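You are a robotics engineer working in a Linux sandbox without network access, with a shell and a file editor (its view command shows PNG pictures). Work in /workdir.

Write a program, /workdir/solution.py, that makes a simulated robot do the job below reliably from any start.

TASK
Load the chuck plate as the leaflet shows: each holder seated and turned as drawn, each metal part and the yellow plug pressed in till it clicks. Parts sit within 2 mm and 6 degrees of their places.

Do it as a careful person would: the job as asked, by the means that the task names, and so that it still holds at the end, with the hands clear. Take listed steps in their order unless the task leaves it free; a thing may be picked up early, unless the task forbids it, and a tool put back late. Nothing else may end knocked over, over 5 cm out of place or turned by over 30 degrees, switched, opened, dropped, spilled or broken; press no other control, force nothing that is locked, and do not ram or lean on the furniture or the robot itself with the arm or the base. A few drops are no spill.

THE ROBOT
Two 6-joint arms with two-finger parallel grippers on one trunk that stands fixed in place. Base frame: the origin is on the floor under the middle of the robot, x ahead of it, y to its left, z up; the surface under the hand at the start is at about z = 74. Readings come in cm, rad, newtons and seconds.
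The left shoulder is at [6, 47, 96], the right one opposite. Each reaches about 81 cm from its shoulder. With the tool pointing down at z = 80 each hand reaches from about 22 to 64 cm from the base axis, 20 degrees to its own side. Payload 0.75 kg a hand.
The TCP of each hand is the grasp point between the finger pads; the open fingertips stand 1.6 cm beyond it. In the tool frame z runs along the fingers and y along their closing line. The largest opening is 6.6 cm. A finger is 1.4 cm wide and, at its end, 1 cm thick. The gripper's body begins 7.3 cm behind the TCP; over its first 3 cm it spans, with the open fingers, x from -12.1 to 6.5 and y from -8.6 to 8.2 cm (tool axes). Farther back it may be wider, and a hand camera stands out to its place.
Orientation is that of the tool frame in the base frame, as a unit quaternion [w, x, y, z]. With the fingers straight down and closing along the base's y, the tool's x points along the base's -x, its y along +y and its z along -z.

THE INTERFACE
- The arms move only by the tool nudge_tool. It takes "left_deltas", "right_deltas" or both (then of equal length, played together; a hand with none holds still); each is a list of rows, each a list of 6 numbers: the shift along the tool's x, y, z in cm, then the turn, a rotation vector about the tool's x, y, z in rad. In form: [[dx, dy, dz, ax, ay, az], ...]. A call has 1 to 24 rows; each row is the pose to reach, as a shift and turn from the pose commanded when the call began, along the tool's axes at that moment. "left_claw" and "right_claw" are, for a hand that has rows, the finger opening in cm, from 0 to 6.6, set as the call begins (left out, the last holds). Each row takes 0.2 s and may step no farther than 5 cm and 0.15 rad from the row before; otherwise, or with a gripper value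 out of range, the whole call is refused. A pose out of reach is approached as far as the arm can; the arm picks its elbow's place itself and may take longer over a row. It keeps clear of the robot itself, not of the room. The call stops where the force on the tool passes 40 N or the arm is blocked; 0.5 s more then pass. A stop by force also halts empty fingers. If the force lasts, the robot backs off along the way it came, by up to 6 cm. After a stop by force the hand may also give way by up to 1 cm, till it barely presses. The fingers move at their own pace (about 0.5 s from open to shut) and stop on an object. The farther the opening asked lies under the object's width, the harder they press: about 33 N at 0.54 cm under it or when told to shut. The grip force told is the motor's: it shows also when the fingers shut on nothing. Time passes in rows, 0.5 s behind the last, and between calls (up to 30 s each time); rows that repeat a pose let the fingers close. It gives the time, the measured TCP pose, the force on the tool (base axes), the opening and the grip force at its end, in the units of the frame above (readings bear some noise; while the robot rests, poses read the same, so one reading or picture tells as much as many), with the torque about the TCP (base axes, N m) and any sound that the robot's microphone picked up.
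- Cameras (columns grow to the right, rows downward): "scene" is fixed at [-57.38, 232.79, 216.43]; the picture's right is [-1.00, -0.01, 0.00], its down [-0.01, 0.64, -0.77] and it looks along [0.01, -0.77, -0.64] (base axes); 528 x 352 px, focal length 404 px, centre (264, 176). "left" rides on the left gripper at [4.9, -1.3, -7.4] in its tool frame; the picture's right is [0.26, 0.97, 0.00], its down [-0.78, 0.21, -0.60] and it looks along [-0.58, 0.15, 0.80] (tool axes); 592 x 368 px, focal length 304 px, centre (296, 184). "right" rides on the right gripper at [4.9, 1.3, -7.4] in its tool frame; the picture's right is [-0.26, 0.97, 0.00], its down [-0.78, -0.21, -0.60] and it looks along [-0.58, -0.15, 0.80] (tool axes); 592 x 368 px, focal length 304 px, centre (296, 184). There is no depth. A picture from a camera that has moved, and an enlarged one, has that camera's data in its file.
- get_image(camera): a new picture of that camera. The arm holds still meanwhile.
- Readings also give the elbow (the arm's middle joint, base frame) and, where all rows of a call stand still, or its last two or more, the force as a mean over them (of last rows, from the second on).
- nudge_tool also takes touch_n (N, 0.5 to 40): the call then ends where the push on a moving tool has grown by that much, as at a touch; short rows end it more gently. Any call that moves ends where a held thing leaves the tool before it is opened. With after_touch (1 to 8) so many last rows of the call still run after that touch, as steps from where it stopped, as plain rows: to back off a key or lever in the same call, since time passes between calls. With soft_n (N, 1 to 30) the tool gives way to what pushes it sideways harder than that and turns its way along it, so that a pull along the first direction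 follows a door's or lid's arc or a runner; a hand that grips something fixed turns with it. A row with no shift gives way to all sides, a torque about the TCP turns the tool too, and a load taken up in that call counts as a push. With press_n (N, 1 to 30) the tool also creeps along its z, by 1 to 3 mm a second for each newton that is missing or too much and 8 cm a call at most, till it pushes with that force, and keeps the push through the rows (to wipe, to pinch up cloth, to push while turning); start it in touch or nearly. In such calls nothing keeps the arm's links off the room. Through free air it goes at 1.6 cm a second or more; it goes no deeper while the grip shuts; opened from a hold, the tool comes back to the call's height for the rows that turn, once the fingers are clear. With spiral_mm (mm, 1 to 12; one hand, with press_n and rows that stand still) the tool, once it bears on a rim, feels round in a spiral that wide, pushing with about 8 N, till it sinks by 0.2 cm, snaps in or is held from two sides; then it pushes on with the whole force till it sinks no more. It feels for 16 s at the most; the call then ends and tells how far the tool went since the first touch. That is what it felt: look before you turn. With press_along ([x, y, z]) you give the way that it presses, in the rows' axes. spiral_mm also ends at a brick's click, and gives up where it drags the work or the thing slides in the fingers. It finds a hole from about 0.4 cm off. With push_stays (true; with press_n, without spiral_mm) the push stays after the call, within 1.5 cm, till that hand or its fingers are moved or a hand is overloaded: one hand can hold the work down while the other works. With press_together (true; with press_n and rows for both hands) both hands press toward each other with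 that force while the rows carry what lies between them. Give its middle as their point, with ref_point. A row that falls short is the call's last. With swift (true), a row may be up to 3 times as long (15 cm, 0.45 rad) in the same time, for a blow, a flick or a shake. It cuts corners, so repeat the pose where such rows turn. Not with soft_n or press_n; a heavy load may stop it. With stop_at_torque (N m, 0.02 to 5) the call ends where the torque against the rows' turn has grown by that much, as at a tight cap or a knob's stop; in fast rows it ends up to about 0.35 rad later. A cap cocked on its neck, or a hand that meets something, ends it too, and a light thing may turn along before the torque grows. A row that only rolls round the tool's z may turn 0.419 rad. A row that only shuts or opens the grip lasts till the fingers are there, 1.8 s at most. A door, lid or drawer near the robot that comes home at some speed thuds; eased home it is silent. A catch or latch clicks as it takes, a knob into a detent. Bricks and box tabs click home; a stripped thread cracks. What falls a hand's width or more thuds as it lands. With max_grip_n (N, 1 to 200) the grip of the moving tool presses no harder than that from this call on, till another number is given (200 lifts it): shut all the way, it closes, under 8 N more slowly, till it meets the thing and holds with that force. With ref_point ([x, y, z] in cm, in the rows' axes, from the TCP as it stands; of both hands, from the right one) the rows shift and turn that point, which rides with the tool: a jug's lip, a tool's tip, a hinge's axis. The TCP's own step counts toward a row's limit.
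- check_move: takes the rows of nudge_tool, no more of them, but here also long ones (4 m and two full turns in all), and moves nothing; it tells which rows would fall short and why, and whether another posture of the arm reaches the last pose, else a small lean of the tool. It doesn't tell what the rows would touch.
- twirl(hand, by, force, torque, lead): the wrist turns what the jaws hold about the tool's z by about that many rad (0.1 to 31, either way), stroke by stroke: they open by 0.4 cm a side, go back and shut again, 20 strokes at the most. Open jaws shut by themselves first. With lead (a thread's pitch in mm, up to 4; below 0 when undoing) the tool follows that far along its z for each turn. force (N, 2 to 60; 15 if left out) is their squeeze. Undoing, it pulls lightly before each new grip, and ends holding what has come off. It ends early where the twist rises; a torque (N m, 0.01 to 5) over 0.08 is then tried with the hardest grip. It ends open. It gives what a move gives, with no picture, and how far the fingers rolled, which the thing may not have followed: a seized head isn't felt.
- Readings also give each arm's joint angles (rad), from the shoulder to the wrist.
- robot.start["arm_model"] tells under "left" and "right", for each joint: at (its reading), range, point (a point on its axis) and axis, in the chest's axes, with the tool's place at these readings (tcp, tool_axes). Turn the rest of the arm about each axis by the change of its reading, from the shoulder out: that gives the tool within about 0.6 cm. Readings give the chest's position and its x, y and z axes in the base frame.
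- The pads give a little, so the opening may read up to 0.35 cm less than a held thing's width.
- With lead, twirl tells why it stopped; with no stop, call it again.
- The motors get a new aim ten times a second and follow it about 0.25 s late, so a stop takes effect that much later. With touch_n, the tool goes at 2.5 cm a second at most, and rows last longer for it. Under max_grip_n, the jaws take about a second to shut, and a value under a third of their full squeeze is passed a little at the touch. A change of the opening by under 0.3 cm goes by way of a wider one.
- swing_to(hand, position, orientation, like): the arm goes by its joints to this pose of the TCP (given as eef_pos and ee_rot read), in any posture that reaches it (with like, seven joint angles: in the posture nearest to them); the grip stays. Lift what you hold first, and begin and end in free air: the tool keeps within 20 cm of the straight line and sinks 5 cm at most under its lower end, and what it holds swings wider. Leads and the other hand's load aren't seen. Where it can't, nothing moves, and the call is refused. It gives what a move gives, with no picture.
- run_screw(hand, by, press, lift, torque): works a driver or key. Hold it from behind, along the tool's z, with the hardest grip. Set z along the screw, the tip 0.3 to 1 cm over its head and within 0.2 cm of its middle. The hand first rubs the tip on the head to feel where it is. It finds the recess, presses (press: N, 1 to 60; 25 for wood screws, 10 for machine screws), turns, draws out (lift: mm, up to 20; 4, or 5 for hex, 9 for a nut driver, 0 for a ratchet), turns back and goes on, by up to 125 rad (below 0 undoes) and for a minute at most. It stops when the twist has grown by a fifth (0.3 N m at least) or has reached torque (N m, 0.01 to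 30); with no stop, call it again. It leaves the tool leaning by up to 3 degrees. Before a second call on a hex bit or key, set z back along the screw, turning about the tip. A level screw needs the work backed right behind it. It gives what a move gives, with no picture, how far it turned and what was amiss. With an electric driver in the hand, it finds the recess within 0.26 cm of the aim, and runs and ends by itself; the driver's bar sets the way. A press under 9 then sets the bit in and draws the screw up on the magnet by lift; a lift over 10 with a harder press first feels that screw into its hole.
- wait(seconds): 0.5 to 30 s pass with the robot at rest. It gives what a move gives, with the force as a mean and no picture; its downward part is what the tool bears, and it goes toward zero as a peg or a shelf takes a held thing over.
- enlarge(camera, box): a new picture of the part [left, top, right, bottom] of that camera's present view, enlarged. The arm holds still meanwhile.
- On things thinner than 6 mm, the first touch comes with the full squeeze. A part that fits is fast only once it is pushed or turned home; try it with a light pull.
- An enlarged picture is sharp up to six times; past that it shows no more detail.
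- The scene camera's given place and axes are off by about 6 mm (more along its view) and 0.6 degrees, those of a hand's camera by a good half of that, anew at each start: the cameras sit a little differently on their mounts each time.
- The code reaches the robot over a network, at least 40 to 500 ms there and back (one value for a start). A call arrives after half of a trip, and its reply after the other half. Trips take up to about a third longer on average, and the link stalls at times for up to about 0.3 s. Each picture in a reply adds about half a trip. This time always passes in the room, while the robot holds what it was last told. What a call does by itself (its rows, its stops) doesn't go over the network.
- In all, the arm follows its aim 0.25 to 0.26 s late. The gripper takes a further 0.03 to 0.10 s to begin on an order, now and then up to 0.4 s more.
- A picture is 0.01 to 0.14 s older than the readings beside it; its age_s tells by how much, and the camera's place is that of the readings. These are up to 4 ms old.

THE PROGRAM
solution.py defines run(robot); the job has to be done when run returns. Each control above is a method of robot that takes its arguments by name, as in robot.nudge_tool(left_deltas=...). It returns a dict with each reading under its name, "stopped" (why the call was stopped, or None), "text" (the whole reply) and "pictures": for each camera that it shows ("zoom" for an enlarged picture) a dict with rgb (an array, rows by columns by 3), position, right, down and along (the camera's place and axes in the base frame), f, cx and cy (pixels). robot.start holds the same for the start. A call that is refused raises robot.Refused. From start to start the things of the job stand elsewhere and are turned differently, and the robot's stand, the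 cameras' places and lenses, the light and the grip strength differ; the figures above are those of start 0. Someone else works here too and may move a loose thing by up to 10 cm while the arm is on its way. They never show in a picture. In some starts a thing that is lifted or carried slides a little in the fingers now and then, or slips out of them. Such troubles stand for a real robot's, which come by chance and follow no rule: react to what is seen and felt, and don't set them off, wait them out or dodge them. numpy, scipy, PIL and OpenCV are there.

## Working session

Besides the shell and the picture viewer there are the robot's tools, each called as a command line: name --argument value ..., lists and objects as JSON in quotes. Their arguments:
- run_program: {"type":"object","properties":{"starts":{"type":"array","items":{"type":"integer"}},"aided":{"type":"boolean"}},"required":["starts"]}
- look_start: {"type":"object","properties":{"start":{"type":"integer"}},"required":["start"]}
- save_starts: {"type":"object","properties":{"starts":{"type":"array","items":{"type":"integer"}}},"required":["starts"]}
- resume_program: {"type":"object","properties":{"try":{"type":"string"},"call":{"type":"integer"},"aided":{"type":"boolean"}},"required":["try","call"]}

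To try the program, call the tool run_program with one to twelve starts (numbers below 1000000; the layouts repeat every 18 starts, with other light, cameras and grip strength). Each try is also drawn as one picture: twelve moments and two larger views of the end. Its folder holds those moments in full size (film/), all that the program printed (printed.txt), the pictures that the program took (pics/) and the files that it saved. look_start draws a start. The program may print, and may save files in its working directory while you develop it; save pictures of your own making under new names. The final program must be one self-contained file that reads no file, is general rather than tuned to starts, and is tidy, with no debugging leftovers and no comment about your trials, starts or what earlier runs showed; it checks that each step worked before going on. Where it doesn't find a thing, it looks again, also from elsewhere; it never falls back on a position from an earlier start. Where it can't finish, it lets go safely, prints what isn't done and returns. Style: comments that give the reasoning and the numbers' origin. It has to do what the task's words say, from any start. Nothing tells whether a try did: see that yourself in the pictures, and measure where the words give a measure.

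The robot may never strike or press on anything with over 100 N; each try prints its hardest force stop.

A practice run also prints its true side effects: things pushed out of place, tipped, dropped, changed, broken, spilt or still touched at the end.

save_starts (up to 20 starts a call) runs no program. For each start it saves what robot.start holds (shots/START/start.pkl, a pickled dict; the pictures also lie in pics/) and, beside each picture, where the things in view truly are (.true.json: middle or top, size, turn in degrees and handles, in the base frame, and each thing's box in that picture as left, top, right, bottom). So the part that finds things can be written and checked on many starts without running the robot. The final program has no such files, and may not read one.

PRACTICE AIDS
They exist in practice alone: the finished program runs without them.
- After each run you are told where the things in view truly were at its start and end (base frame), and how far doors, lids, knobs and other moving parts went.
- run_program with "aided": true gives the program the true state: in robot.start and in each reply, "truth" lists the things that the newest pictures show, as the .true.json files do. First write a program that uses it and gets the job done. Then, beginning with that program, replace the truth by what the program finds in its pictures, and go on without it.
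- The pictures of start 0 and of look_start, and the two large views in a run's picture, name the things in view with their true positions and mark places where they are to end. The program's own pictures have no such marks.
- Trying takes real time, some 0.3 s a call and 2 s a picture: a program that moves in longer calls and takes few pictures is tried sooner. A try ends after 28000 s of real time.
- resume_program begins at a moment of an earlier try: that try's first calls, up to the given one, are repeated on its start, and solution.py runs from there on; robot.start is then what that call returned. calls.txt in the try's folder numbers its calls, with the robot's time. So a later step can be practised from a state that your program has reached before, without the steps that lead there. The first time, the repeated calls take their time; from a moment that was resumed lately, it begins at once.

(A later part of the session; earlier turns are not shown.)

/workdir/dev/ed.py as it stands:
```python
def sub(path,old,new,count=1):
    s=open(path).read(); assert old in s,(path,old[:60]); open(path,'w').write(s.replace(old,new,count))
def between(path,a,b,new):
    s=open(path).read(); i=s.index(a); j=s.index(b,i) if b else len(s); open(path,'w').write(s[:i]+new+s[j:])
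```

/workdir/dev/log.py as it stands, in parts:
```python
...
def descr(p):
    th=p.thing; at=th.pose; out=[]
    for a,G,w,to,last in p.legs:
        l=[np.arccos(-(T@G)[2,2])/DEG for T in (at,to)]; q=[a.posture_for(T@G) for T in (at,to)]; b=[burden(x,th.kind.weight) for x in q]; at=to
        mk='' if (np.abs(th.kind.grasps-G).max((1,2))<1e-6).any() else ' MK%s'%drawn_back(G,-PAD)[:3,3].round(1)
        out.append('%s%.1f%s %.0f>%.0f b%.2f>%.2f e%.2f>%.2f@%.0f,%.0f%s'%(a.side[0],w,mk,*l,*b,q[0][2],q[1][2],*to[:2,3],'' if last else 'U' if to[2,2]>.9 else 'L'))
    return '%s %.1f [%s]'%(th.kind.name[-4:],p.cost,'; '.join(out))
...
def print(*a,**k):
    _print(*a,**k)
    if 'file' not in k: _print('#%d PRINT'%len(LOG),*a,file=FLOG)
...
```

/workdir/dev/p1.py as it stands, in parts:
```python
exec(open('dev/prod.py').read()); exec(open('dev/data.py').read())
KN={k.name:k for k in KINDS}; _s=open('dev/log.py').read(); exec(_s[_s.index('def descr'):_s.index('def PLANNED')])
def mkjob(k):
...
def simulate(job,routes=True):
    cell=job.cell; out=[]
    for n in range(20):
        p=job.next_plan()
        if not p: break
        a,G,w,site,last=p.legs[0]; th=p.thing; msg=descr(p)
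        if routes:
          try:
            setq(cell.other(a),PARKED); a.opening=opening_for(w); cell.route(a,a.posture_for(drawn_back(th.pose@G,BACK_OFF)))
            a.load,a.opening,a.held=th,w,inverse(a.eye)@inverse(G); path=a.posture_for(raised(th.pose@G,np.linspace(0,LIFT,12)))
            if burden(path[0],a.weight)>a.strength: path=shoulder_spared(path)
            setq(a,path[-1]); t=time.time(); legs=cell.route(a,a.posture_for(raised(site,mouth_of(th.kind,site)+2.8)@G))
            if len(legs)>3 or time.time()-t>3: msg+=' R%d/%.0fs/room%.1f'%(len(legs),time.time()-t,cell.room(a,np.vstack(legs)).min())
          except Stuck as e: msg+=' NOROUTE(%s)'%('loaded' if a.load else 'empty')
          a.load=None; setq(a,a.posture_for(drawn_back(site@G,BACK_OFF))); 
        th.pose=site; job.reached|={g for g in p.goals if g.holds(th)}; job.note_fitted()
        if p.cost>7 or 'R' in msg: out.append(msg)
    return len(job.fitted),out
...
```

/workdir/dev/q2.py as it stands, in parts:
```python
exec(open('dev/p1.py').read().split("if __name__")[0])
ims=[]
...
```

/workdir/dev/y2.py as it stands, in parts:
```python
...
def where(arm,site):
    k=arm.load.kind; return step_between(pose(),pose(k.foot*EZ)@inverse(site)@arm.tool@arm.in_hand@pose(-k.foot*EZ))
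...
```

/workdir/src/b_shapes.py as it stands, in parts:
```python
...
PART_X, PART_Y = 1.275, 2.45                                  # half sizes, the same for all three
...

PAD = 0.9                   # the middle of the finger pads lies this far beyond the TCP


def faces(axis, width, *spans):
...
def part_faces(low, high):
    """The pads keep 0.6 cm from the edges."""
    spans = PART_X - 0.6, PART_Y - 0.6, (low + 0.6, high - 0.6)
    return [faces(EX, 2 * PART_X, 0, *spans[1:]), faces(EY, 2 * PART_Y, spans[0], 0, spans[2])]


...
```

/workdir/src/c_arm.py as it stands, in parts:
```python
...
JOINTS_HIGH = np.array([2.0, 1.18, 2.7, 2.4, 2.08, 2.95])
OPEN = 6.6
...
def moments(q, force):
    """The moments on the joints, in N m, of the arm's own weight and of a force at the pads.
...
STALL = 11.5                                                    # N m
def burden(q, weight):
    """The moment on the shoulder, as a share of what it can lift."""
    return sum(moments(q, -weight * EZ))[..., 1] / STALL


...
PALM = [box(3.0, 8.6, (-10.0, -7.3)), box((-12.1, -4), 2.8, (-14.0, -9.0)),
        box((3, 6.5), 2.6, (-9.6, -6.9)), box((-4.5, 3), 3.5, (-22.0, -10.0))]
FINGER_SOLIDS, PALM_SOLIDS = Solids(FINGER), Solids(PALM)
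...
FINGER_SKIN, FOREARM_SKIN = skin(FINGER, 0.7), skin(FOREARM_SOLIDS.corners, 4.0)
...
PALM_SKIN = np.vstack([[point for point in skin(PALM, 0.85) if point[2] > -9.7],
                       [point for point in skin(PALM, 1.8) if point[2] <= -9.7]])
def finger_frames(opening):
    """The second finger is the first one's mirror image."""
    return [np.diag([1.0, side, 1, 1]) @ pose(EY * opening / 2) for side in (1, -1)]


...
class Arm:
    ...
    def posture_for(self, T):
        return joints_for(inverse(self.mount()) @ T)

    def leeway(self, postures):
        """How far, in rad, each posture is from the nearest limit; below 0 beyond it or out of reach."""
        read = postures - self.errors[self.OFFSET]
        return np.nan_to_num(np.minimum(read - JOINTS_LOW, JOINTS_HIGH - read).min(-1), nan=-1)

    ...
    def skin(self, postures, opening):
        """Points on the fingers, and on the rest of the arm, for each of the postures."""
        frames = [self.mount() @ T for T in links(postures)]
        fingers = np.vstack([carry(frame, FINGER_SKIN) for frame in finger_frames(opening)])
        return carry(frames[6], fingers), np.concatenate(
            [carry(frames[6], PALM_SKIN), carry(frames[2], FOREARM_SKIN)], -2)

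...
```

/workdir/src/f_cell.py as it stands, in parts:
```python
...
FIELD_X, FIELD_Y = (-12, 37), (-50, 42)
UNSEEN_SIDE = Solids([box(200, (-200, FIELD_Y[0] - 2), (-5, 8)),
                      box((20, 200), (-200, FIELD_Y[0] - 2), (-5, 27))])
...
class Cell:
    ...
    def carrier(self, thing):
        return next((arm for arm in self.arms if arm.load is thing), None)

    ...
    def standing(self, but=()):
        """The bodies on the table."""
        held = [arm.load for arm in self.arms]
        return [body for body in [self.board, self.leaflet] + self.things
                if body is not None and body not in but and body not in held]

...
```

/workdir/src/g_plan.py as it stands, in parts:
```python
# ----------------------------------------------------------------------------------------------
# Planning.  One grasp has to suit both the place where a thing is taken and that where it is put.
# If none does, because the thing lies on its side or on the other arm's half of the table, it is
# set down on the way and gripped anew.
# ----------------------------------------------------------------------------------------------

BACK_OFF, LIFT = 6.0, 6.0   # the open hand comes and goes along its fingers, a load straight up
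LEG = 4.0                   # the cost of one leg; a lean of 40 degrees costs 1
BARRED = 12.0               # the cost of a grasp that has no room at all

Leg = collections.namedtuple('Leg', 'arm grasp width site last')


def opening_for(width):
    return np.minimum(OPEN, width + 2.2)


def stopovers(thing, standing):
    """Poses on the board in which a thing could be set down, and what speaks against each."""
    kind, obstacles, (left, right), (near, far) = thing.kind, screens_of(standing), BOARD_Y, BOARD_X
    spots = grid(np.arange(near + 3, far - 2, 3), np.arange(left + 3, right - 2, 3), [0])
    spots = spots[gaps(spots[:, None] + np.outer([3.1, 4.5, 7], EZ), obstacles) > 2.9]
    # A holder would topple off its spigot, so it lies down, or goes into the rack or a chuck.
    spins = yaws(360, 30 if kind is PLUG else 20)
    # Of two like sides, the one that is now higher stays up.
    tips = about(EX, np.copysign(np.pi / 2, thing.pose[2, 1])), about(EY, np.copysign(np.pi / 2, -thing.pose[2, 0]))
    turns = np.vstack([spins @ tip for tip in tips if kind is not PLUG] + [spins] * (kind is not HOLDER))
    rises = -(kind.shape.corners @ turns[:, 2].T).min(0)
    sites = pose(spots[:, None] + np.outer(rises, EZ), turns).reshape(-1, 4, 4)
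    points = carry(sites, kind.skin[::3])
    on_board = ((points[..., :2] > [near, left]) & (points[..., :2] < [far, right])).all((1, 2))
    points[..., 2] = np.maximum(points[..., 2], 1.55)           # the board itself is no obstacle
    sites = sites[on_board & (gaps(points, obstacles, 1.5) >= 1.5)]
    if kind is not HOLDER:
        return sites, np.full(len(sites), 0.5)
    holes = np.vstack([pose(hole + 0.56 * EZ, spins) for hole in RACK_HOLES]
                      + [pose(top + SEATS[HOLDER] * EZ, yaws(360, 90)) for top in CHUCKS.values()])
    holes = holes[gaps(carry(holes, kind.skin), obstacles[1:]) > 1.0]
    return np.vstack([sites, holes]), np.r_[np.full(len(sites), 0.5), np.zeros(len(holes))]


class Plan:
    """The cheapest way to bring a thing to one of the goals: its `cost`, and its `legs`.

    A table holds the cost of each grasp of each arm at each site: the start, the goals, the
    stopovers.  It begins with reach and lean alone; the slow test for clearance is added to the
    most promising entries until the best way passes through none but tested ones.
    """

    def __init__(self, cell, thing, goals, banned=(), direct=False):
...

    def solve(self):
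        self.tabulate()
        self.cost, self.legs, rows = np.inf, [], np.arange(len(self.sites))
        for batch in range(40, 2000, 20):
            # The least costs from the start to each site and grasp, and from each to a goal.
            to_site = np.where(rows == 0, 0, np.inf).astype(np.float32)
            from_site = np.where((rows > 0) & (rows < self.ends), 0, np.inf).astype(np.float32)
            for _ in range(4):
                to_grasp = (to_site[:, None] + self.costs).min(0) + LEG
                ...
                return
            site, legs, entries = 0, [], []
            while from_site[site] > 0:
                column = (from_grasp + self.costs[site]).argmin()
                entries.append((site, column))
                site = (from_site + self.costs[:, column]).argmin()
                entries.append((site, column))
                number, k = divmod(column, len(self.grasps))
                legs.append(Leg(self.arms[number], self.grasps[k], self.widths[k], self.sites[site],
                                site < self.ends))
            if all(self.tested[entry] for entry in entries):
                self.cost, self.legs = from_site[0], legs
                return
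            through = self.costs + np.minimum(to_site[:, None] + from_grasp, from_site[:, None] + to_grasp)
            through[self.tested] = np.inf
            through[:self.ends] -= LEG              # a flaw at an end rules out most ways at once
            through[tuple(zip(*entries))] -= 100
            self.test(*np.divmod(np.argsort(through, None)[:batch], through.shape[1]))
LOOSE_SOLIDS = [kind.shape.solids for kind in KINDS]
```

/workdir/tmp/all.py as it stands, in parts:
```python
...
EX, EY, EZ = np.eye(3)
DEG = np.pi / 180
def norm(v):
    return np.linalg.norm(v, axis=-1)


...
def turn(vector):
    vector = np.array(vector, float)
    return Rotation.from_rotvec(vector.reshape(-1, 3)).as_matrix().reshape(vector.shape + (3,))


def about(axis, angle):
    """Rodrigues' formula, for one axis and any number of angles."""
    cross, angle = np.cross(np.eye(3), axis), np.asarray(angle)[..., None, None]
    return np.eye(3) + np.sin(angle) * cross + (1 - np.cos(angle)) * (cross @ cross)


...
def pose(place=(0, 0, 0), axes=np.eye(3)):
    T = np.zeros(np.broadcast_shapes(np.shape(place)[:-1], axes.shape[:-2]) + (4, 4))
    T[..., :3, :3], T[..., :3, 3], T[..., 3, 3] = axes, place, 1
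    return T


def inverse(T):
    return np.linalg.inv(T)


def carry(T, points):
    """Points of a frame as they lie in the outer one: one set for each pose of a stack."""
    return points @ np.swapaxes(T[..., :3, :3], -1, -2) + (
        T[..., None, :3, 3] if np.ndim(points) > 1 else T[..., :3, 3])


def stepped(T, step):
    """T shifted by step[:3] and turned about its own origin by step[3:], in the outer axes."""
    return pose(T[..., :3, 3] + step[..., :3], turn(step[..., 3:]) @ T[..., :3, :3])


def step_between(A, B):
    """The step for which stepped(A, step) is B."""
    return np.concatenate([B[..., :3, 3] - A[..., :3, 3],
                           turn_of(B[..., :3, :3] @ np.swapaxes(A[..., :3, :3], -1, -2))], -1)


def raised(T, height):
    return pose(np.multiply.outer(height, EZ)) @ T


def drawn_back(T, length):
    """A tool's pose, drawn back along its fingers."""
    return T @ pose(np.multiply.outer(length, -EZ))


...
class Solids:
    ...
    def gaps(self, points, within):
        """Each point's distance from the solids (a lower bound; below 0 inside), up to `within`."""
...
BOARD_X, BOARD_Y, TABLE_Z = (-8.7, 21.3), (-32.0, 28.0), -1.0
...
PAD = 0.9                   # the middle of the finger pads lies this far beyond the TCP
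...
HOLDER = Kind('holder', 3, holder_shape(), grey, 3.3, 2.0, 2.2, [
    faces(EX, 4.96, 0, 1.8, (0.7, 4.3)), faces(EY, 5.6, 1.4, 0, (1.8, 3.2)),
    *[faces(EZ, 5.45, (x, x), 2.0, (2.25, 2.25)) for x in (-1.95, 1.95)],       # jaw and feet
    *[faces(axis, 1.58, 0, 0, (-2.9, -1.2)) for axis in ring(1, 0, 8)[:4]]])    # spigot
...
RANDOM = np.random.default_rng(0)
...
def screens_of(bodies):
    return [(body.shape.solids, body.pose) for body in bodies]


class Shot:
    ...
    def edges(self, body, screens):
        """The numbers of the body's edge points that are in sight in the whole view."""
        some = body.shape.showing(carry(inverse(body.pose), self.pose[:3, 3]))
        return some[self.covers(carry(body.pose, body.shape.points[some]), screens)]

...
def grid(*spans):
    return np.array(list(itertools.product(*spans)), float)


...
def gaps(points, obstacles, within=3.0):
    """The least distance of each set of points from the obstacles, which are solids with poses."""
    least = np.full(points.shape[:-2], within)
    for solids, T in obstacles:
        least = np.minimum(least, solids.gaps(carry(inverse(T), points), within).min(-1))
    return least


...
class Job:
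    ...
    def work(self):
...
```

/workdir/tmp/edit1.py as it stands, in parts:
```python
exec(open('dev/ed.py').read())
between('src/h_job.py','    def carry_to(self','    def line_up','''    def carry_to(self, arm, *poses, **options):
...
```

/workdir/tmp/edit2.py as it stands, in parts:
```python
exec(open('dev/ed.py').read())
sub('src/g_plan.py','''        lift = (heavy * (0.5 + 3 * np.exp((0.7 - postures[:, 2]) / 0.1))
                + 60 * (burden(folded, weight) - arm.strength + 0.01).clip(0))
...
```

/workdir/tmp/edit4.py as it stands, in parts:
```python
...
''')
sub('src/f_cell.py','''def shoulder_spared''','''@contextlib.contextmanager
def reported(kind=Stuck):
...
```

View /workdir/tmp/s.png

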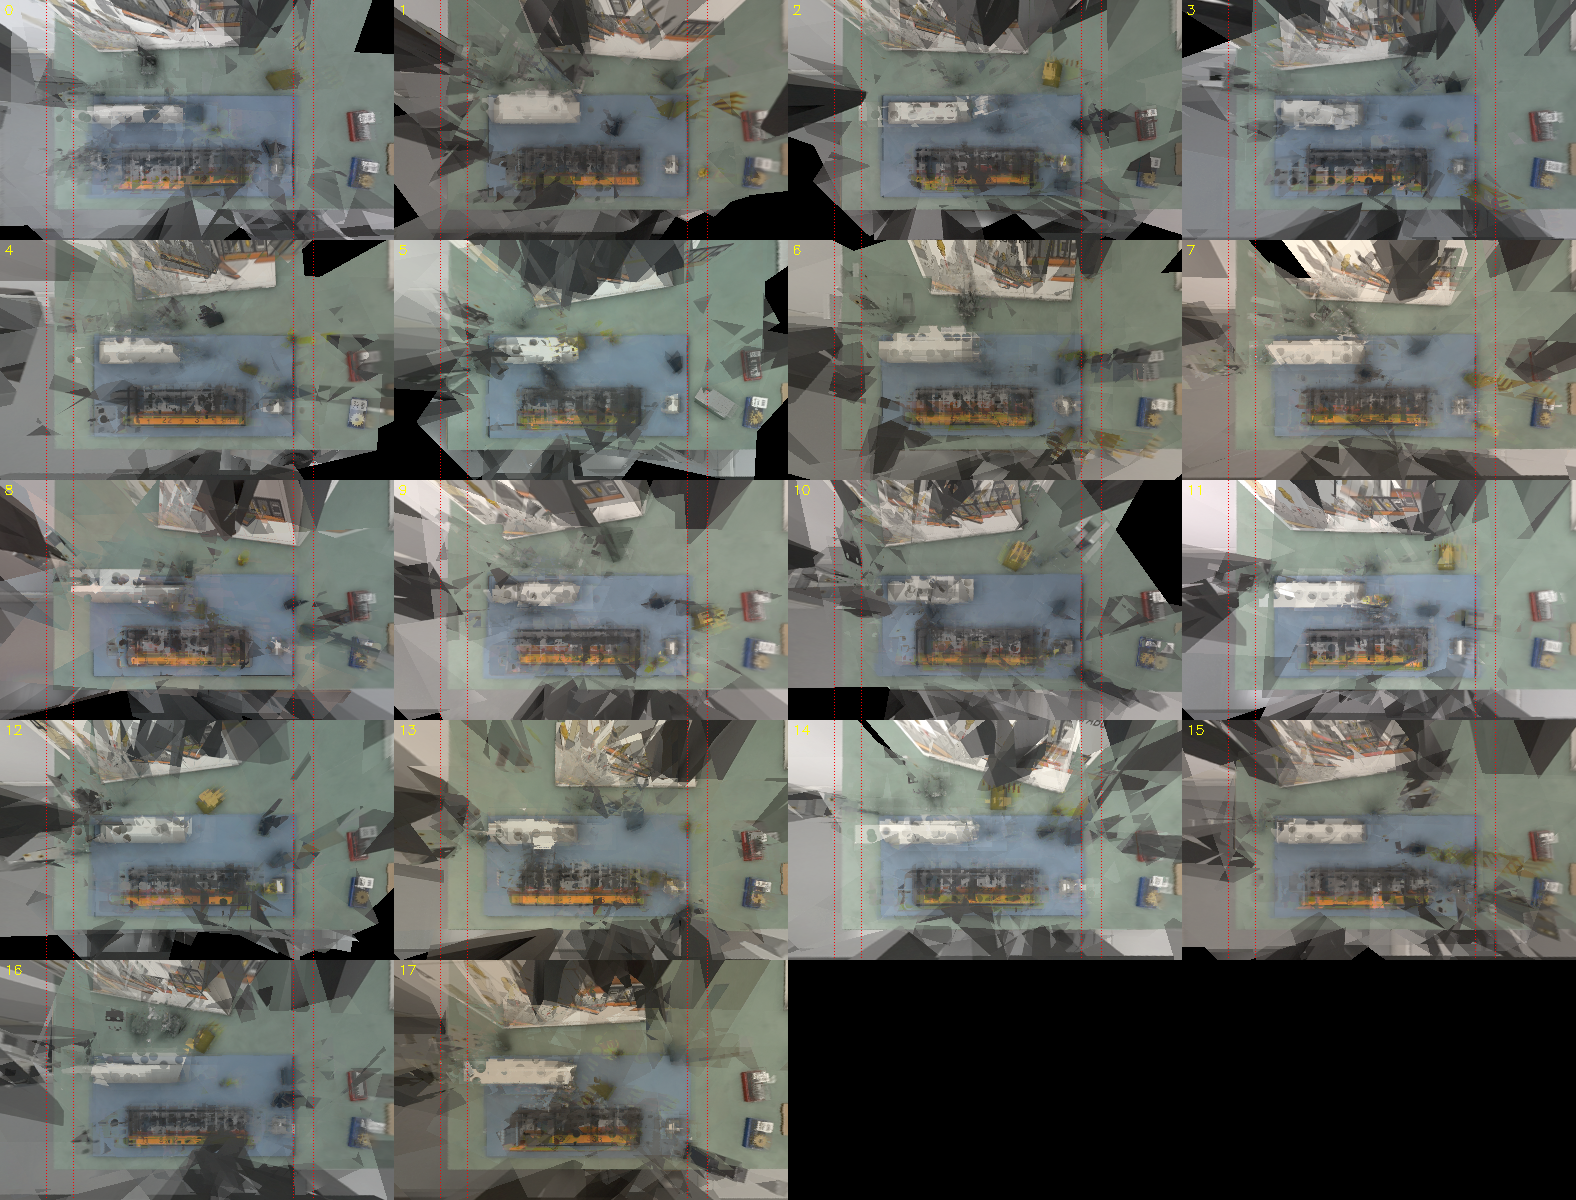

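```bash
cd /workdir; rm -rf tmp/src_bak4; cp -r src tmp/src_bak4; python - <<'E'
exec(open('dev/ed.py').read())
P='src/g_plan.py'
between(P,"# Planning.  One grasp","def stopovers",'''# Planning.  One grasp has to suit both the place where a thing is taken and that where it is put.
# If none does, because the thing lies on its side or on the other arm's half of the table, it is
# set down on the way and gripped anew.  What lies too far off for a sound grasp is first dragged
# nearer, or else moved a short way with a makeshift one.
# ----------------------------------------------------------------------------------------------

BACK_OFF, LIFT = 6.0, 6.0   # the open hand comes and goes along its fingers, a load straight up
LEG = 4.0                   # the cost of one leg; a lean of 40 degrees costs 1
BARRED = 12.0               # the cost of a grasp that has no room at all
REGULAR, MAKESHIFT, DRAG, HELD = range(4)           # a grasp's uses; HELD is that of a load in hand

Leg = collections.namedtuple('Leg', 'arm grasp width use site last')


def opening_for(width):
    return np.minimum(OPEN, width + 2.2)


def within(points, x, y):
    """Whether each set of points lies wholly between the limits."""
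    return ((points[..., :2] > [x[0], y[0]]) & (points[..., :2] < [x[1], y[1]])).all((-1, -2))


def clear_of_board(points):
    """The points raised to the plate's top, so that the board they stand on counts as no obstacle."""
    return np.maximum(points, [-np.inf, -np.inf, 1.55])


def drag_sites(thing, standing):
    """Poses to which a thing can be dragged in a straight line, if it rests on a flat face."""
    floor = carry(thing.pose, thing.shape.corners)[:, 2].min()
    on_board = floor > TABLE_Z / 2
    if floor > 0.5 or np.abs(thing.pose[2, :3]).max() < 0.99 or thing.kind is HOLDER and thing.pose[2, 2] > 0.5:
        return np.zeros((0, 4, 4))
    steps = grid(np.arange(-12, 7, 1.5), np.arange(-24, 25, 3), [0], [0], [0], np.arange(-45, 46, 15) * DEG)
    limits = (BOARD_X, BOARD_Y) if on_board else (SAFE_X, SAFE_Y)
    steps = steps[within(carry(stepped(thing.pose, steps), thing.shape.corners), *limits)]
    for share in np.linspace(0, 1, 13):
        points = carry(stepped(thing.pose, share * steps), thing.kind.skin)
        room = gaps(clear_of_board(points) if on_board else points, screens_of(standing), 1.0)
        # It may touch something at first, but then has to draw away from it.
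        first = room.min(initial=1) if share == 0 else first
        steps = steps[room > min(first - 0.2 + 1.5 * share, 0.7)]
    return stepped(thing.pose, steps)


''')
sub(P,'''    on_board = ((points[..., :2] > [near, left]) & (points[..., :2] < [far, right])).all((1, 2))
    points[..., 2] = np.maximum(points[..., 2], 1.55)           # the board itself is no obstacle
    sites = sites[on_board & (gaps(points, obstacles, 1.5) >= 1.5)]
''','''    sites = sites[within(points, BOARD_X, BOARD_Y) & (gaps(clear_of_board(points), obstacles, 1.5) >= 1.5)]
''')
sub(P,'''    kind, obstacles, (left, right), (near, far) = thing.kind, screens_of(standing), BOARD_Y, BOARD_X
    spots = grid(np.arange(near + 3, far - 2, 3), np.arange(left + 3, right - 2, 3), [0])
''','''    kind, obstacles = thing.kind, screens_of(standing)
    spots = grid(*(np.arange(low + 3, high - 2, 3) for low, high in (BOARD_X, BOARD_Y)), [0])
''')
between(P,"class Plan:","    def solve(self):",'''def stations(tools, whence=None):
    """Poses that the hand passes on its way to and from each of the tool's poses: empty along its
    fingers, and with its load from above, or dragging it from `whence`.
    """
    empty = drawn_back(tools[:, None], BACK_OFF * np.array([0, 0.5, 0.25, 1]))
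    if whence is None:
        return np.hstack([empty, raised(tools[:, None], LIFT * np.array([0.5, 1]))])
    shares = np.arange(1, 6)[:, None] / 6
    return np.hstack([empty, stepped(tools[:, None], shares * step_between(tools, whence)[:, None])])


def strain(arm, tools, weights, lifting=True):
    """The cost of a tool's poses for their lean, and for the arm's limits of reach and strength."""
    postures = arm.posture_for(tools)
    spare, costs = arm.leeway(postures), np.full(len(tools), np.inf)
    some = spare > 0
    postures, lean = postures[some], np.arccos(np.clip(-tools[some, 2, 2], -1, 1))
    weights, lifting = (np.broadcast_to(each, len(tools))[some] for each in (weights, lifting))
    burdens = burden(postures, weights)
    heavy = np.clip(1 + (burdens - arm.strength) / 0.04, 0, 1)
    # What is too heavy for the shoulder has to be raised by the elbow, which needs bend to
    # spare, and be folded in by the wrist, which has to relieve the shoulder enough.
    folded = postures * [1, 1, 1, 0, 0, 1] + [0, 0, -0.15, 0.8, JOINTS_HIGH[4], 0]
    lift = 0.5 * heavy + 60 * (burden(folded, weights) - arm.strength + 0.01).clip(0)
    # The more burden and the straighter the elbow, the more force the joints' friction feigns.
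    # The robot begins to stop for it where this ratio is about 1.1.
    feigned = np.exp((burdens / np.sqrt(postures[:, 2]) - 1.08) / 0.08)
    costs[some] = ((lean / (40 * DEG)) ** 2 + 2 * np.exp(-spare[some] / 0.12) + 0.5 * heavy + feigned
                   + 10 * (burdens - arm.strength).clip(0) + lifting * lift)
    return costs


class Plan:
    """The cheapest way to bring a thing to one of the goals: its `cost`, and its `legs`.

    A table holds the cost of each grasp of each arm at each site: the start, the goals, the
    stopovers.  It begins with reach and lean alone; the slow test for clearance is added to the
    most promising entries until the best way passes through none but tested ones.
    """

    def __init__(self, cell, thing, goals, banned=(), direct=False):
        self.arms, self.thing, self.kind, self.banned = cell.arms, thing, thing.kind, banned
        self.obstacles = [cell.obstacles(arm, [thing], with_other_arm=False) for arm in cell.arms]
        self.sites, self.ends, self.drags = np.array([thing.pose, *goals]), 1 + len(goals), 0
        self.risks, self.known = np.zeros(self.ends), {}
        # A goal is barred while another thing is in it or over it.
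        others = cell.standing([thing, cell.board])
        loose = screens_of(others)
        self.corners = np.vstack([carry(body.pose, body.shape.corners) for body in others or [cell.board]])
        for height in (0, 3, 6):
            self.risks[1:][gaps(carry(raised(goals, height), self.kind.skin), loose) < -0.25] = np.inf
        self.grasps, self.widths = self.kind.grasps, self.kind.widths
        self.uses = np.full(len(self.grasps), REGULAR)
        self.drawbacks = 0.3 * (self.widths > 5.5)              # the open hand is barely wider
        self.carrier = cell.carrier(thing)
        if self.carrier:
            self.add_grasps(HELD, self.carrier.gripped, inverse(self.carrier.in_hand)[None], [0])
        self.solve()
        if self.cost > 2.5 * LEG and not direct:
            if not self.carrier and self.easiest_start() > 0.75 * LEG:
                sites = drag_sites(thing, cell.standing([thing]))
                self.add_sites(sites, np.zeros(len(sites)))
                self.drags, uses = len(sites), [MAKESHIFT] + [DRAG] * (len(sites) > 0)
                for use, number, face in itertools.product(uses, (0, 1), self.kind.faces):
                    self.add_grasps(use, face[1], *self.makeshifts(use, number, *face))
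            self.add_sites(*stopovers(thing, cell.standing([thing])))
            self.solve()

    def add_sites(self, sites, risks):
        self.sites, self.risks = np.vstack([self.sites, sites]), np.r_[self.risks, risks]

    def add_grasps(self, use, width, grasps, drawbacks):
        self.grasps, self.drawbacks = np.vstack([self.grasps, grasps]), np.r_[self.drawbacks, drawbacks]
        self.uses, self.widths = np.r_[self.uses, [use] * len(grasps)], np.r_[self.widths, [width] * len(grasps)]

    def crowding(self, number, tools, widths, at_goal=False):
        """The cost of an arm's grasps for what is near the hand; `tools` lists each one's stations."""
        arm, obstacles = self.arms[number], self.obstacles[number]
        postures = arm.posture_for(tools)
        usable = (arm.leeway(postures).min(1) > -0.05) & (np.ptp(postures, axis=1).max(1) < 0.9)
        for other, T in self.banned:
            usable &= (other is not arm) | (norm(step_between(tools[:, 0], T) * [1, 1, 1, 3, 3, 3]) > 1.5)
        costs = np.full(len(tools), np.inf)
        loose = [obstacle for obstacle in obstacles if obstacle[0] in LOOSE_SOLIDS]
        for width in np.unique(widths[usable]):
            some = usable & (widths == width)
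            fingers, rest = arm.skin(postures[some], opening_for(width))
            # A corner may reach in between the points of the palm's skin.
            pokes = gaps(carry(inverse(tools[some]), self.corners), [(PALM_SOLIDS, pose())])
            # The fingers may come within millimetres of what is fixed, or what they fit a part to.
            costs[some] = BARRED * (np.exp(-np.minimum(gaps(rest, obstacles), pokes).min(1) / 0.55)
                                    + np.exp(-gaps(fingers, [] if at_goal else loose).min(1) / 0.28)
                                    + np.exp(-gaps(fingers, obstacles).min(1) / 0.11))
        return costs

    def easiest_start(self):
        columns = np.argsort(self.costs[0])[:40]
        self.test(0 * columns, columns)
        return self.costs[0, columns].min()

    def makeshifts(self, use, number, axis, width, low, high):
        """Grasps for a thing that is hard to get at: anywhere on a pair of faces, and up to 28
        degrees askew.  They are sampled ever more narrowly round the best samples so far.
        """
        arm, thing, weight = self.arms[number], self.thing, self.kind.weight * (use != DRAG)
        hand = np.vstack([PALM_SKIN] + [carry(T, FINGER_SKIN) for T in finger_frames(opening_for(width))])
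        upward = thing.pose[2, :3] * (high > low)
        # The pads' place on the faces, the skew, the lean about the closing line, and the side.
        samples, scales = RANDOM.uniform(-1, 1, (6000, 7)), np.array([3, 3, 3, 3, 3, 1, 0])
        for spread in (0.12, 0.08, 0.04, 0.02, 0):
            places = low + (high - low) * (samples[:, :3] + 1) / 2
            skews = np.insert(28 * DEG * samples[:, 3:5] / norm(samples[:, 3:5]).clip(1)[:, None], 1, 0, 1)
            axes = (turn(np.cross(EY, axis) * np.pi / 2) @ about(EZ, np.pi * (samples[:, 6] > 0))
                    @ about(EY, 1.1 * np.pi * samples[:, 5]) @ turn(skews))
            grasps = drawn_back(pose(places, axes), PAD)
            # A load swivels if its weight hangs beside the pads' line, as it does at 15 N cm.  And
            # it may slide down by half a cm, which pads near its upper edge cannot afford.
            twists = weight * norm(np.cross(places - thing.kind.centre, axis))
            depths = ((np.abs(np.where(upward > 0, high, low) - places) + 0.01) / (np.abs(upward) + 1e-4)).min(1)
            drawbacks = (1 + (norm(skews) / (15 * DEG)) ** 2 + (twists / 5) ** 2
                         + (use != DRAG) * (0.5 + 4 * np.exp(-depths / 0.5)))
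            tools = thing.pose @ grasps
            costs = strain(arm, tools, weight) + drawbacks + 1000 * (tools[:, 2, 2] > 0)
            some = np.argsort(costs)[:250]
            some = some[costs[some] < 1000]
            if not len(some):
                break
            grazing = BARRED * np.exp(-gaps(carry(grasps[some], hand), [(thing.shape.solids, pose())]) / 0.12)
            drawbacks[some] += grazing
            costs = costs[some] + grazing + self.crowding(number, stations(tools[some])[:, :2], np.full(len(some), width))
            some = some[np.argsort(costs)[:20]]
            samples = np.vstack([samples[some], samples[RANDOM.choice(some, 300)]
                                 + RANDOM.normal(0, spread, (300, 7)) * scales]).clip(-1, 1)
        return grasps[some[:6]], drawbacks[some[:6]]

    def test(self, sites, columns):
        """Adds their crowding to entries of the table.  Like poses of the tool are tested once."""
        fresh = ~self.tested[sites, columns] & np.isfinite(self.costs[sites, columns])
        self.tested[sites, columns] = True
        numbers, grasps = np.divmod(columns, len(self.grasps))
        cases = np.c_[numbers, (sites > 0) & (sites < self.ends), self.uses[grasps] == DRAG]
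        for number, at_goal, dragging in np.unique(cases[fresh], axis=0):
            some = fresh & (cases == (number, at_goal, dragging)).all(1)
            chosen, widths = self.grasps[grasps[some]], self.widths[grasps[some]]
            tools = stations(self.sites[sites[some]] @ chosen, self.sites[0] @ chosen if dragging else None)
            keys = [(number, dragging, width, *T.round(2).flat) for T, width in zip(tools[:, 0], widths)]
            new = list({key: k for k, key in enumerate(keys) if key not in self.known}.values())
            if new:
                costs = self.crowding(number, tools[new], widths[new], at_goal)
                self.known.update(zip([keys[k] for k in new], np.where(costs < BARRED, costs, np.inf)))
            self.costs[sites[some], columns[some]] += [self.known[key] for key in keys]

    def tabulate(self):
        """A row for each site; the columns are the grasps of one arm, then those of the other."""
        tools, count = self.sites[:, None] @ self.grasps, len(self.grasps)
        # Ruling out at once what would put the palm through the table saves most of the work.
        floor = (self.kind.shape.corners @ self.sites[:, 2, :3].T).min(0) + self.sites[:, 2, 3]
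        lowest = (tools[..., 2, :] @ np.c_[np.vstack(PALM), np.ones(8 * len(PALM))].T).min(-1)
        usable = (tools[..., 2, 2] < 0) & (lowest > np.minimum(floor, 0)[:, None] - 0.2)
        usable[1:self.ends, np.isin(self.uses, (MAKESHIFT, DRAG))] = False
        usable[self.ends + self.drags:, self.uses == DRAG] = False
        costs = np.full((2, *usable.shape), np.inf, np.float32)
        rows, columns = np.nonzero(usable)
        for arm, table in zip(self.arms, costs):
            table[usable] = strain(arm, tools[usable], self.kind.weight * (self.uses[columns] != DRAG),
                                   (rows == 0) | (rows >= self.ends))
        # The poorer a grasp, the less far the thing should be moved and turned with it.
        moves = np.c_[0.06 * norm((self.sites - self.sites[0])[:, :3, 3]), 1 - self.sites[:, 2, :3] @ self.sites[0, 2, :3]]
        costs += self.risks[:, None] + self.drawbacks + np.outer(moves.sum(1), self.uses != REGULAR)
        self.costs, self.tested = np.hstack(costs), np.zeros((len(self.sites), 2 * count), bool)
        if self.carrier:
            self.costs[0], self.tested[0] = np.inf, True
            self.costs[0, (1 + self.arms.index(self.carrier)) * count - 1] = 0

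''')
sub(P,'''                legs.append(Leg(self.arms[number], self.grasps[k], self.widths[k], self.sites[site],
                                site < self.ends))''','''                legs.append(Leg(self.arms[number], self.grasps[k], self.widths[k], self.uses[k],
                                self.sites[site], site < self.ends))''')
sub('src/c_arm.py',"return sum(moments(q, -weight * EZ))[..., 1] / STALL","return sum(moments(q, np.multiply.outer(weight, -EZ)))[..., 1] / STALL")
sub('src/f_cell.py',"UNSEEN_SIDE = Solids","# The table is bare for 12 cm to either side of the board; things are put down well within that.\nSAFE_X, SAFE_Y = (BOARD_X[0] + 1, 45), (BOARD_Y[0] - 7, BOARD_Y[1] + 7)\nUNSEEN_SIDE = Solids")
sub('dev/log.py',"for a,G,w,to,last in p.legs:","for a,G,w,use,to,last in p.legs:")
sub('dev/log.py',"b=[burden(x,th.kind.weight) for x in q]; at=to","b=[burden(x,th.kind.weight*(use!=DRAG)) for x in q]; at=to")
sub('dev/log.py',"mk='' if (np.abs(th.kind.grasps-G).max((1,2))<1e-6).any() else ' MK%s'%drawn_back(G,-PAD)[:3,3].round(1)","mk='' if use==REGULAR else ' %s%s'%(['','MK','DRAG','HELD'][int(use)],drawn_back(G,-PAD)[:3,3].round(1))")
sub('dev/p1.py',"a,G,w,site,last=p.legs[0]; th=p.thing; msg=descr(p)\n        if routes:","a,G,w,use,site,last=p.legs[0]; th=p.thing; msg=descr(p)\n        if routes and use!=DRAG:")
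E
(timeout 550 python dev/p1.py 0 6 7 9 > tmp/pa.txt 2>&1 &) ; timeout 550 python dev/p1.py 16 14 12 > tmp/pb.txt 2>&1; sleep 5; cat tmp/pa.txt tmp/pb.txt | cut -c1-290
```

```text
0 done 7 t130 
    lder 16.3 [l5.5 DRAG[-2.   0.2  2.2] 3>3 b0.46>0.55 e2.08>1.79@9,21L; l5.6 60>30 b0.60>0.87 e2.21>0.88@1,4]
    lder 9.5 [l5.6 60>30 b0.60>0.87 e2.21>0.88@1,4]
    lder 31.3 [l1.6 DRAG[ 0.   0.  -2.8] 17>17 b0.78>0.66 e0.88>1.52@25,29L; l5.6 0>0 b0.95>0.67 e0.74>1.81@6,25L; l5.6 30>60 b0.78>0.67 e1.30>2.03@16,22U; l5.0 30>30 b0.73>0.93 e1.70>1.08@1,-14]
    lder 22.4 [l5.6 0>0 b0.95>0.67 e0.74>1.81@6,25L; l5.6 30>60 b0.78>0.67 e1.30>2.03@16,22U; l5.0 30>30 b0.73>0.93 e1.70>1.08@1,-14]
    lder 13.7 [l5.6 30>60 b0.78>0.67 e1.30>2.03@16,22U; l5.0 30>30 b0.73>0.93 e1.70>1.08@1,-14]
    comb 16.4 [r2.5 20>20 b1.07>0.89 e1.14>1.35@9,-29U; r4.9 40>40 b0.76>1.06 e1.99>1.19@1,4]
    comb 8.0 [r4.9 40>40 b0.76>1.06 e1.99>1.19@1,4]
    lock 7.6 [l4.9 40>40 b0.96>0.54 e0.99>2.12@1,14]
    plug 8.3 [r2.2 1>0 b0.80>0.76 e0.63>0.91@1,-4]
6 done 7 t102 
    lder 43.8 [l1.6 DRAG[ 0.   0.  -2.9] 30>30 b0.82>0.71 e0.69>1.37@28,26L; l5.6 30>30 b0.97>0.61 e0.97>1.86@-3,25L; l5.6 30>60 b0.46>0.74 e2.46>1.82@16,22U; l5.0 20>20 b0.79>0.93 e1.50>0.95@1,-14]
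    lder 28.3 [l5.6 30>30 b0.97>0.61 e0.97>1.86@-3,25L; l5.6 30>60 b0.46>0.74 e2.46>1.82@16,22U; l5.0 20>20 b0.79>0.93 e1.50>0.95@1,-14] R3/5s/room1.6
    lder 14.2 [l5.6 30>60 b0.46>0.74 e2.46>1.82@16,22U; l5.0 20>20 b0.79>0.93 e1.50>0.95@1,-14]
    comb 16.0 [r2.5 0>0 b0.71>0.82 e1.93>1.68@-6,-23U; l4.9 40>40 b1.12>0.78 e1.10>1.86@1,4]
    lock 17.2 [r4.9 20>20 b0.83>0.96 e1.39>0.86@9,-11U; l2.5 30>30 b0.96>0.59 e1.02>1.92@1,14]
    comb 10.9 [l4.9 40>40 b1.12>0.78 e1.10>1.86@1,4] R5/2s/room2.5
    lock 8.2 [l2.5 30>30 b0.96>0.59 e1.02>1.92@1,14]
    plug 11.5 [r2.2 50>50 b0.68>0.77 e1.54>1.01@1,-4]
7 done 7 t80 
    lder 7.5 [l5.6 30>30 b0.94>0.80 e1.08>1.53@1,4]
    lder 22.3 [l5.5 DRAG[2.  2.  2.2] 31>31 b0.80>0.68 e0.81>1.47@26,27L; l5.0 40>50 b0.92>1.01 e1.04>0.84@1,-14]
    lder 12.3 [l5.0 40>50 b0.92>1.01 e1.04>0.84@1,-14]
    unch 13.7 [r4.9 DRAG[-0.3  0.   0.3] 6>6 b0.77>0.66 e0.86>1.42@10,-11U; r4.9 1>0 b0.93>0.74 e1.34>1.71@1,-14]
9 done 7 t44 
    lder 8.8 [l5.0 40>40 b0.98>0.96 e1.00>1.03@1,-14]
    lock 27.9 [r2.5 50>50 b1.03>0.86 e0.87>1.53@26,-30L; r2.5 10>10 b0.94>0.69 e0.95>1.78@6,-26L; r2.5 40>50 b0.69>0.95 e1.80>1.10@1,14]
    lock 14.9 [r2.5 10>10 b0.94>0.69 e0.95>1.78@6,-26L; r2.5 40>50 b0.69>0.95 e1.80>1.10@1,14]
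    comb 21.2 [r4.9 39>50 b0.78>0.86 e1.75>1.85@18,-29U; r4.9 30>30 b0.88>1.01 e1.70>1.27@1,4]
    lock 9.1 [r2.5 30>60 b0.68>0.94 e1.82>1.24@1,14]
    plug 8.1 [r2.2 0>0 b0.47>0.70 e2.08>1.21@1,-4]
16 done 7 t248 
    lder 50.3 [l1.6 DRAG[ 0.   0.  -2.8] 35>35 b0.82>0.72 e0.67>1.33@28,29L; l5.0 40>40 b0.98>0.69 e0.90>1.98@3,25L; l5.0 20>70 b0.85>0.84 e1.08>1.44@16,22U; l5.6 20>20 b0.87>0.92 e1.22>1.00@1,4]
    lder 31.3 [l5.0 40>40 b0.98>0.69 e0.90>1.98@3,25L; l5.0 20>70 b0.85>0.84 e1.08>1.44@16,22U; l5.6 20>20 b0.87>0.92 e1.22>1.00@1,4] R3/3s/room1.1
    lder 16.5 [l5.0 20>70 b0.85>0.84 e1.08>1.44@16,22U; l5.6 20>20 b0.87>0.92 e1.22>1.00@1,4]
    lder 35.2 [r5.5 MK[-2.  -1.1  2.2] 47>47 b1.01>0.80 e0.90>1.67@15,-5L; r5.6 10>10 b0.90>0.85 e1.09>1.24@18,-17L; r5.6 40>50 b0.85>0.77 e1.23>1.25@1,-14] R4/3s/room1.3
    lder 15.0 [r5.6 10>10 b0.90>0.85 e1.09>1.24@18,-17L; r5.6 40>50 b0.85>0.77 e1.23>1.25@1,-14]
    lder 8.5 [r5.6 40>50 b0.85>0.77 e1.23>1.25@1,-14]
    comb 38.1 [r4.9 DRAG[-0.7  0.  -0.7] 18>18 b0.80>0.73 e0.70>1.20@27,-20L; r4.9 21>20 b1.06>0.94 e1.16>1.31@15,-17L; r4.9 10>10 b0.91>0.91 e1.47>1.44@15,-20L; r4.9 30>60 b0.93>0.81 e1.30>1.95@1,4]
    comb 26.1 [r4.9 21>20 b1.06>0.94 e1.16>1.31@15,-17L; r4.9 10>10 b0.91>0.91 e1.47>1.44@15,-20L; r4.9 30>60 b0.93>0.81 e1.30>1.95@1,4]
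    comb 16.5 [r4.9 10>10 b0.91>0.91 e1.47>1.44@15,-20L; r4.9 30>60 b0.93>0.81 e1.30>1.95@1,4]
    comb 8.6 [r4.9 30>60 b0.93>0.81 e1.30>1.95@1,4]
14 done 7 t88 
    lder 36.9 [l1.6 DRAG[ 0.   0.  -2.8] 26>26 b0.81>0.69 e0.68>1.42@27,30L; l5.0 30>30 b0.93>0.64 e1.13>2.07@3,25L; l5.0 30>60 b0.83>0.75 e1.12>1.82@16,22U; l5.0 10>10 b0.84>0.89 e1.27>1.06@1,4]
    lder 25.0 [l5.0 30>30 b0.93>0.64 e1.13>2.07@3,25L; l5.0 30>60 b0.83>0.75 e1.12>1.82@16,22U; l5.0 10>10 b0.84>0.89 e1.27>1.06@1,4]
    lder 12.7 [l5.0 30>60 b0.83>0.75 e1.12>1.82@16,22U; l5.0 10>10 b0.84>0.89 e1.27>1.06@1,4]
    comb 39.7 [r4.9 MK[-0.3  0.  -0.4] 32>32 b1.12>1.04 e1.05>1.01@15,-8L; r4.9 30>60 b1.04>0.87 e1.01>1.84@1,4] R4/1s/room1.6
    comb 14.5 [r4.9 30>60 b1.04>0.87 e1.01>1.84@1,4]
12 done 7 t124 
    lder 14.6 [l5.6 30>30 b0.94>0.97 e1.08>0.96@16,4U; r5.0 30>30 b0.94>0.74 e1.08>1.42@1,-14]
    comb 66.5 [r4.9 DRAG[-0.7  0.   1.8] 24>24 b0.81>0.78 e0.67>0.94@27,-13L; r4.9 41>40 b1.11>1.03 e0.98>1.06@12,-5L; r4.9 0>0 b1.05>1.01 e0.97>1.13@12,-8L; r4.9 30>60 b1.04>0.88 e0.86>1.82@1,4]
    comb 46.4 [r4.9 41>40 b1.11>1.03 e0.98>1.06@12,-5L; r4.9 0>0 b1.05>1.01 e0.97>1.13@12,-8L; r4.9 30>60 b1.04>0.88 e0.86>1.82@1,4] R4/1s/room1.4
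    comb 23.3 [r4.9 0>0 b1.05>1.01 e0.97>1.11@17,-14L; r4.9 30>60 b1.02>0.88 e1.01>1.82@1,4]
    comb 12.6 [r4.9 30>60 b1.02>0.88 e1.01>1.82@1,4] R4/1s/room2.2
    plug 12.1 [r2.2 38>40 b0.50>0.57 e2.01>1.85@1,-4]
```

```bash
cd /workdir; python - <<'E'
exec(open('dev/ed.py').read())
P='src/g_plan.py'
sub(P,"        upward = thing.pose[2, :3] * (high > low)\n","        upward = thing.pose[2, :3] - axis * (axis @ thing.pose[2, :3])\n")
sub(P,"            depths = ((np.abs(np.where(upward > 0, high, low) - places) + 0.01) / (np.abs(upward) + 1e-4)).min(1)\n",
"            depths = ((np.abs(np.where(upward > 0, high, low) - places) + RIM) / (np.abs(upward) + 1e-4)).min(1)\n")
sub(P,"(0.5 + 4 * np.exp(-depths / 0.5))","(0.5 + 4 * np.exp((RIM - depths) / 0.5))")
sub(P,"np.arange(-45, 46, 15) * DEG)","np.arange(-90, 91, 15) * DEG)")
sub(P,"self.add_sites(sites, np.zeros(len(sites)))","self.add_sites(sites, np.full(len(sites), 0.5))")
B='src/b_shapes.py'
sub(B,"PAD = 0.9                   # the middle of the finger pads lies this far beyond the TCP\n","PAD = 0.9                   # the middle of the finger pads lies this far beyond the TCP\nRIM = 0.6                   # and keeps this far from the edges of what it grips\n")
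sub(B,'''    """The pads keep 0.6 cm from the edges."""
    spans = PART_X - 0.6, PART_Y - 0.6, (low + 0.6, high - 0.6)''','''    spans = PART_X - RIM, PART_Y - RIM, (low + RIM, high - RIM)''')
E
cat > dev/p7.py <<'E'
exec(open('dev/p1.py').read().split("if __name__")[0])
import cProfile,pstats
job=mkjob(int(sys.argv[1])); pr=cProfile.Profile(); pr.enable(); n,out=simulate(job,False); pr.disable()
print('\n'.join(out)); pstats.Stats(pr).sort_stats('cumtime').print_stats(18)
E
(timeout 550 python dev/p1.py 12 10 > tmp/pa.txt 2>&1 &) ; timeout 550 python dev/p7.py 16 > tmp/pb.txt 2>&1; sleep 5; cat tmp/pa.txt tmp/pb.txt | cut -c1-290
```

```text
12 done 7 t79 
    lder 14.6 [l5.6 30>30 b0.94>0.97 e1.08>0.96@16,4U; r5.0 30>30 b0.94>0.74 e1.08>1.42@1,-14]
    comb 51.1 [r4.9 DRAG[-0.7  0.   1.9] 20>20 b0.81>0.79 e0.70>0.72@27,-16L; r4.9 19>70 b1.11>0.87 e0.86>1.87@1,4]
    comb 23.6 [r4.9 DRAG[-0.7  0.  -1.3] 25>25 b0.79>0.79 e0.85>0.89@33,-28L; r4.9 29>60 b1.09>0.88 e1.15>1.82@1,4]
    comb 11.2 [r4.9 29>60 b1.09>0.88 e1.15>1.82@1,4]
    plug 12.1 [r2.2 38>40 b0.50>0.57 e2.01>1.85@1,-4]
lder 51.3 [l1.6 DRAG[ 0.   0.  -2.8] 35>35 b0.82>0.72 e0.67>1.33@28,29L; l5.0 40>40 b0.98>0.69 e0.90>1.98@3,25L; l5.0 20>70 b0.85>0.84 e1.08>1.44@16,22U; l5.6 20>20 b0.87>0.92 e1.22>1.00@1,4]
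lder 29.9 [l5.0 DRAG[0.  1.8 1. ] 28>28 b0.79>0.79 e0.90>0.59@22,29L; l5.0 30>60 b0.96>0.84 e0.67>1.43@16,22U; l5.6 20>20 b0.87>0.92 e1.22>1.00@1,4]
lder 18.1 [l5.0 30>60 b0.96>0.84 e0.67>1.43@16,22U; l5.6 20>20 b0.87>0.92 e1.22>1.00@1,4]
lder 43.2 [r5.5 MK[-2.  -1.   2.2] 50>50 b1.01>0.79 e0.96>1.70@15,-5L; r5.6 10>10 b0.90>0.85 e1.09>1.24@18,-17L; r5.6 40>50 b0.85>0.77 e1.23>1.25@1,-14]
lder 15.0 [r5.6 10>10 b0.90>0.85 e1.09>1.24@18,-17L; r5.6 40>50 b0.85>0.77 e1.23>1.25@1,-14]
lder 8.5 [r5.6 40>50 b0.85>0.77 e1.23>1.25@1,-14]
comb 25.7 [r4.9 DRAG[-0.7  0.  -0.6] 18>18 b0.80>0.79 e0.71>0.69@29,-29L; r4.9 29>60 b1.06>0.81 e1.04>1.95@1,4]
comb 11.1 [r4.9 29>60 b1.06>0.81 e1.04>1.95@1,4]
         4018101 function calls (4018052 primitive calls) in 166.601 seconds

   Ordered by: cumulative time
   List reduced from 288 to 18 due to restriction <18>

   ncalls  tottime  percall  cumtime  percall filename:lineno(function)
        1    0.004    0.004  166.601  166.601 <string>:14(simulate)
       14    0.001    0.000  166.367   11.883 /workdir/tmp/all.py:2165(next_plan)
       48    0.001    0.000  166.365    3.466 /workdir/tmp/all.py:2157(plan)
       48    0.009    0.000  166.337    3.465 /workdir/tmp/all.py:1711(__init__)
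     3054    0.547    0.000  143.509    0.047 /workdir/tmp/all.py:972(gaps)
      144    0.944    0.007  118.776    0.825 /workdir/tmp/all.py:1771(makeshifts)
      525    0.162    0.000  116.807    0.222 /workdir/tmp/all.py:1746(crowding)
    19499    9.883    0.001   82.886    0.004 /workdir/tmp/all.py:171(gaps)
    24436   63.900    0.003   64.112    0.003 /workdir/tmp/all.py:53(carry)
    78185   33.018    0.000   57.053    0.001 /workdir/tmp/all.py:176(inside)
       55    0.321    0.006   27.764    0.505 /workdir/tmp/all.py:1845(solve)
   211014   25.235    0.000   25.235    0.000 {method 'reduce' of 'numpy.ufunc' objects}
       87    0.106    0.001   23.753    0.273 /workdir/tmp/all.py:1806(test)
    78427    0.271    0.000   22.017    0.000 {method 'all' of 'numpy.ndarray' objects}
        6    0.013    0.002   17.094    2.849 /workdir/tmp/all.py:1631(drag_sites)
    19586   12.912    0.001   12.912    0.001 {built-in method numpy.ascontiguousarray}
      498    0.159    0.000    7.342    0.015 /workdir/tmp/all.py:1682(strain)
```

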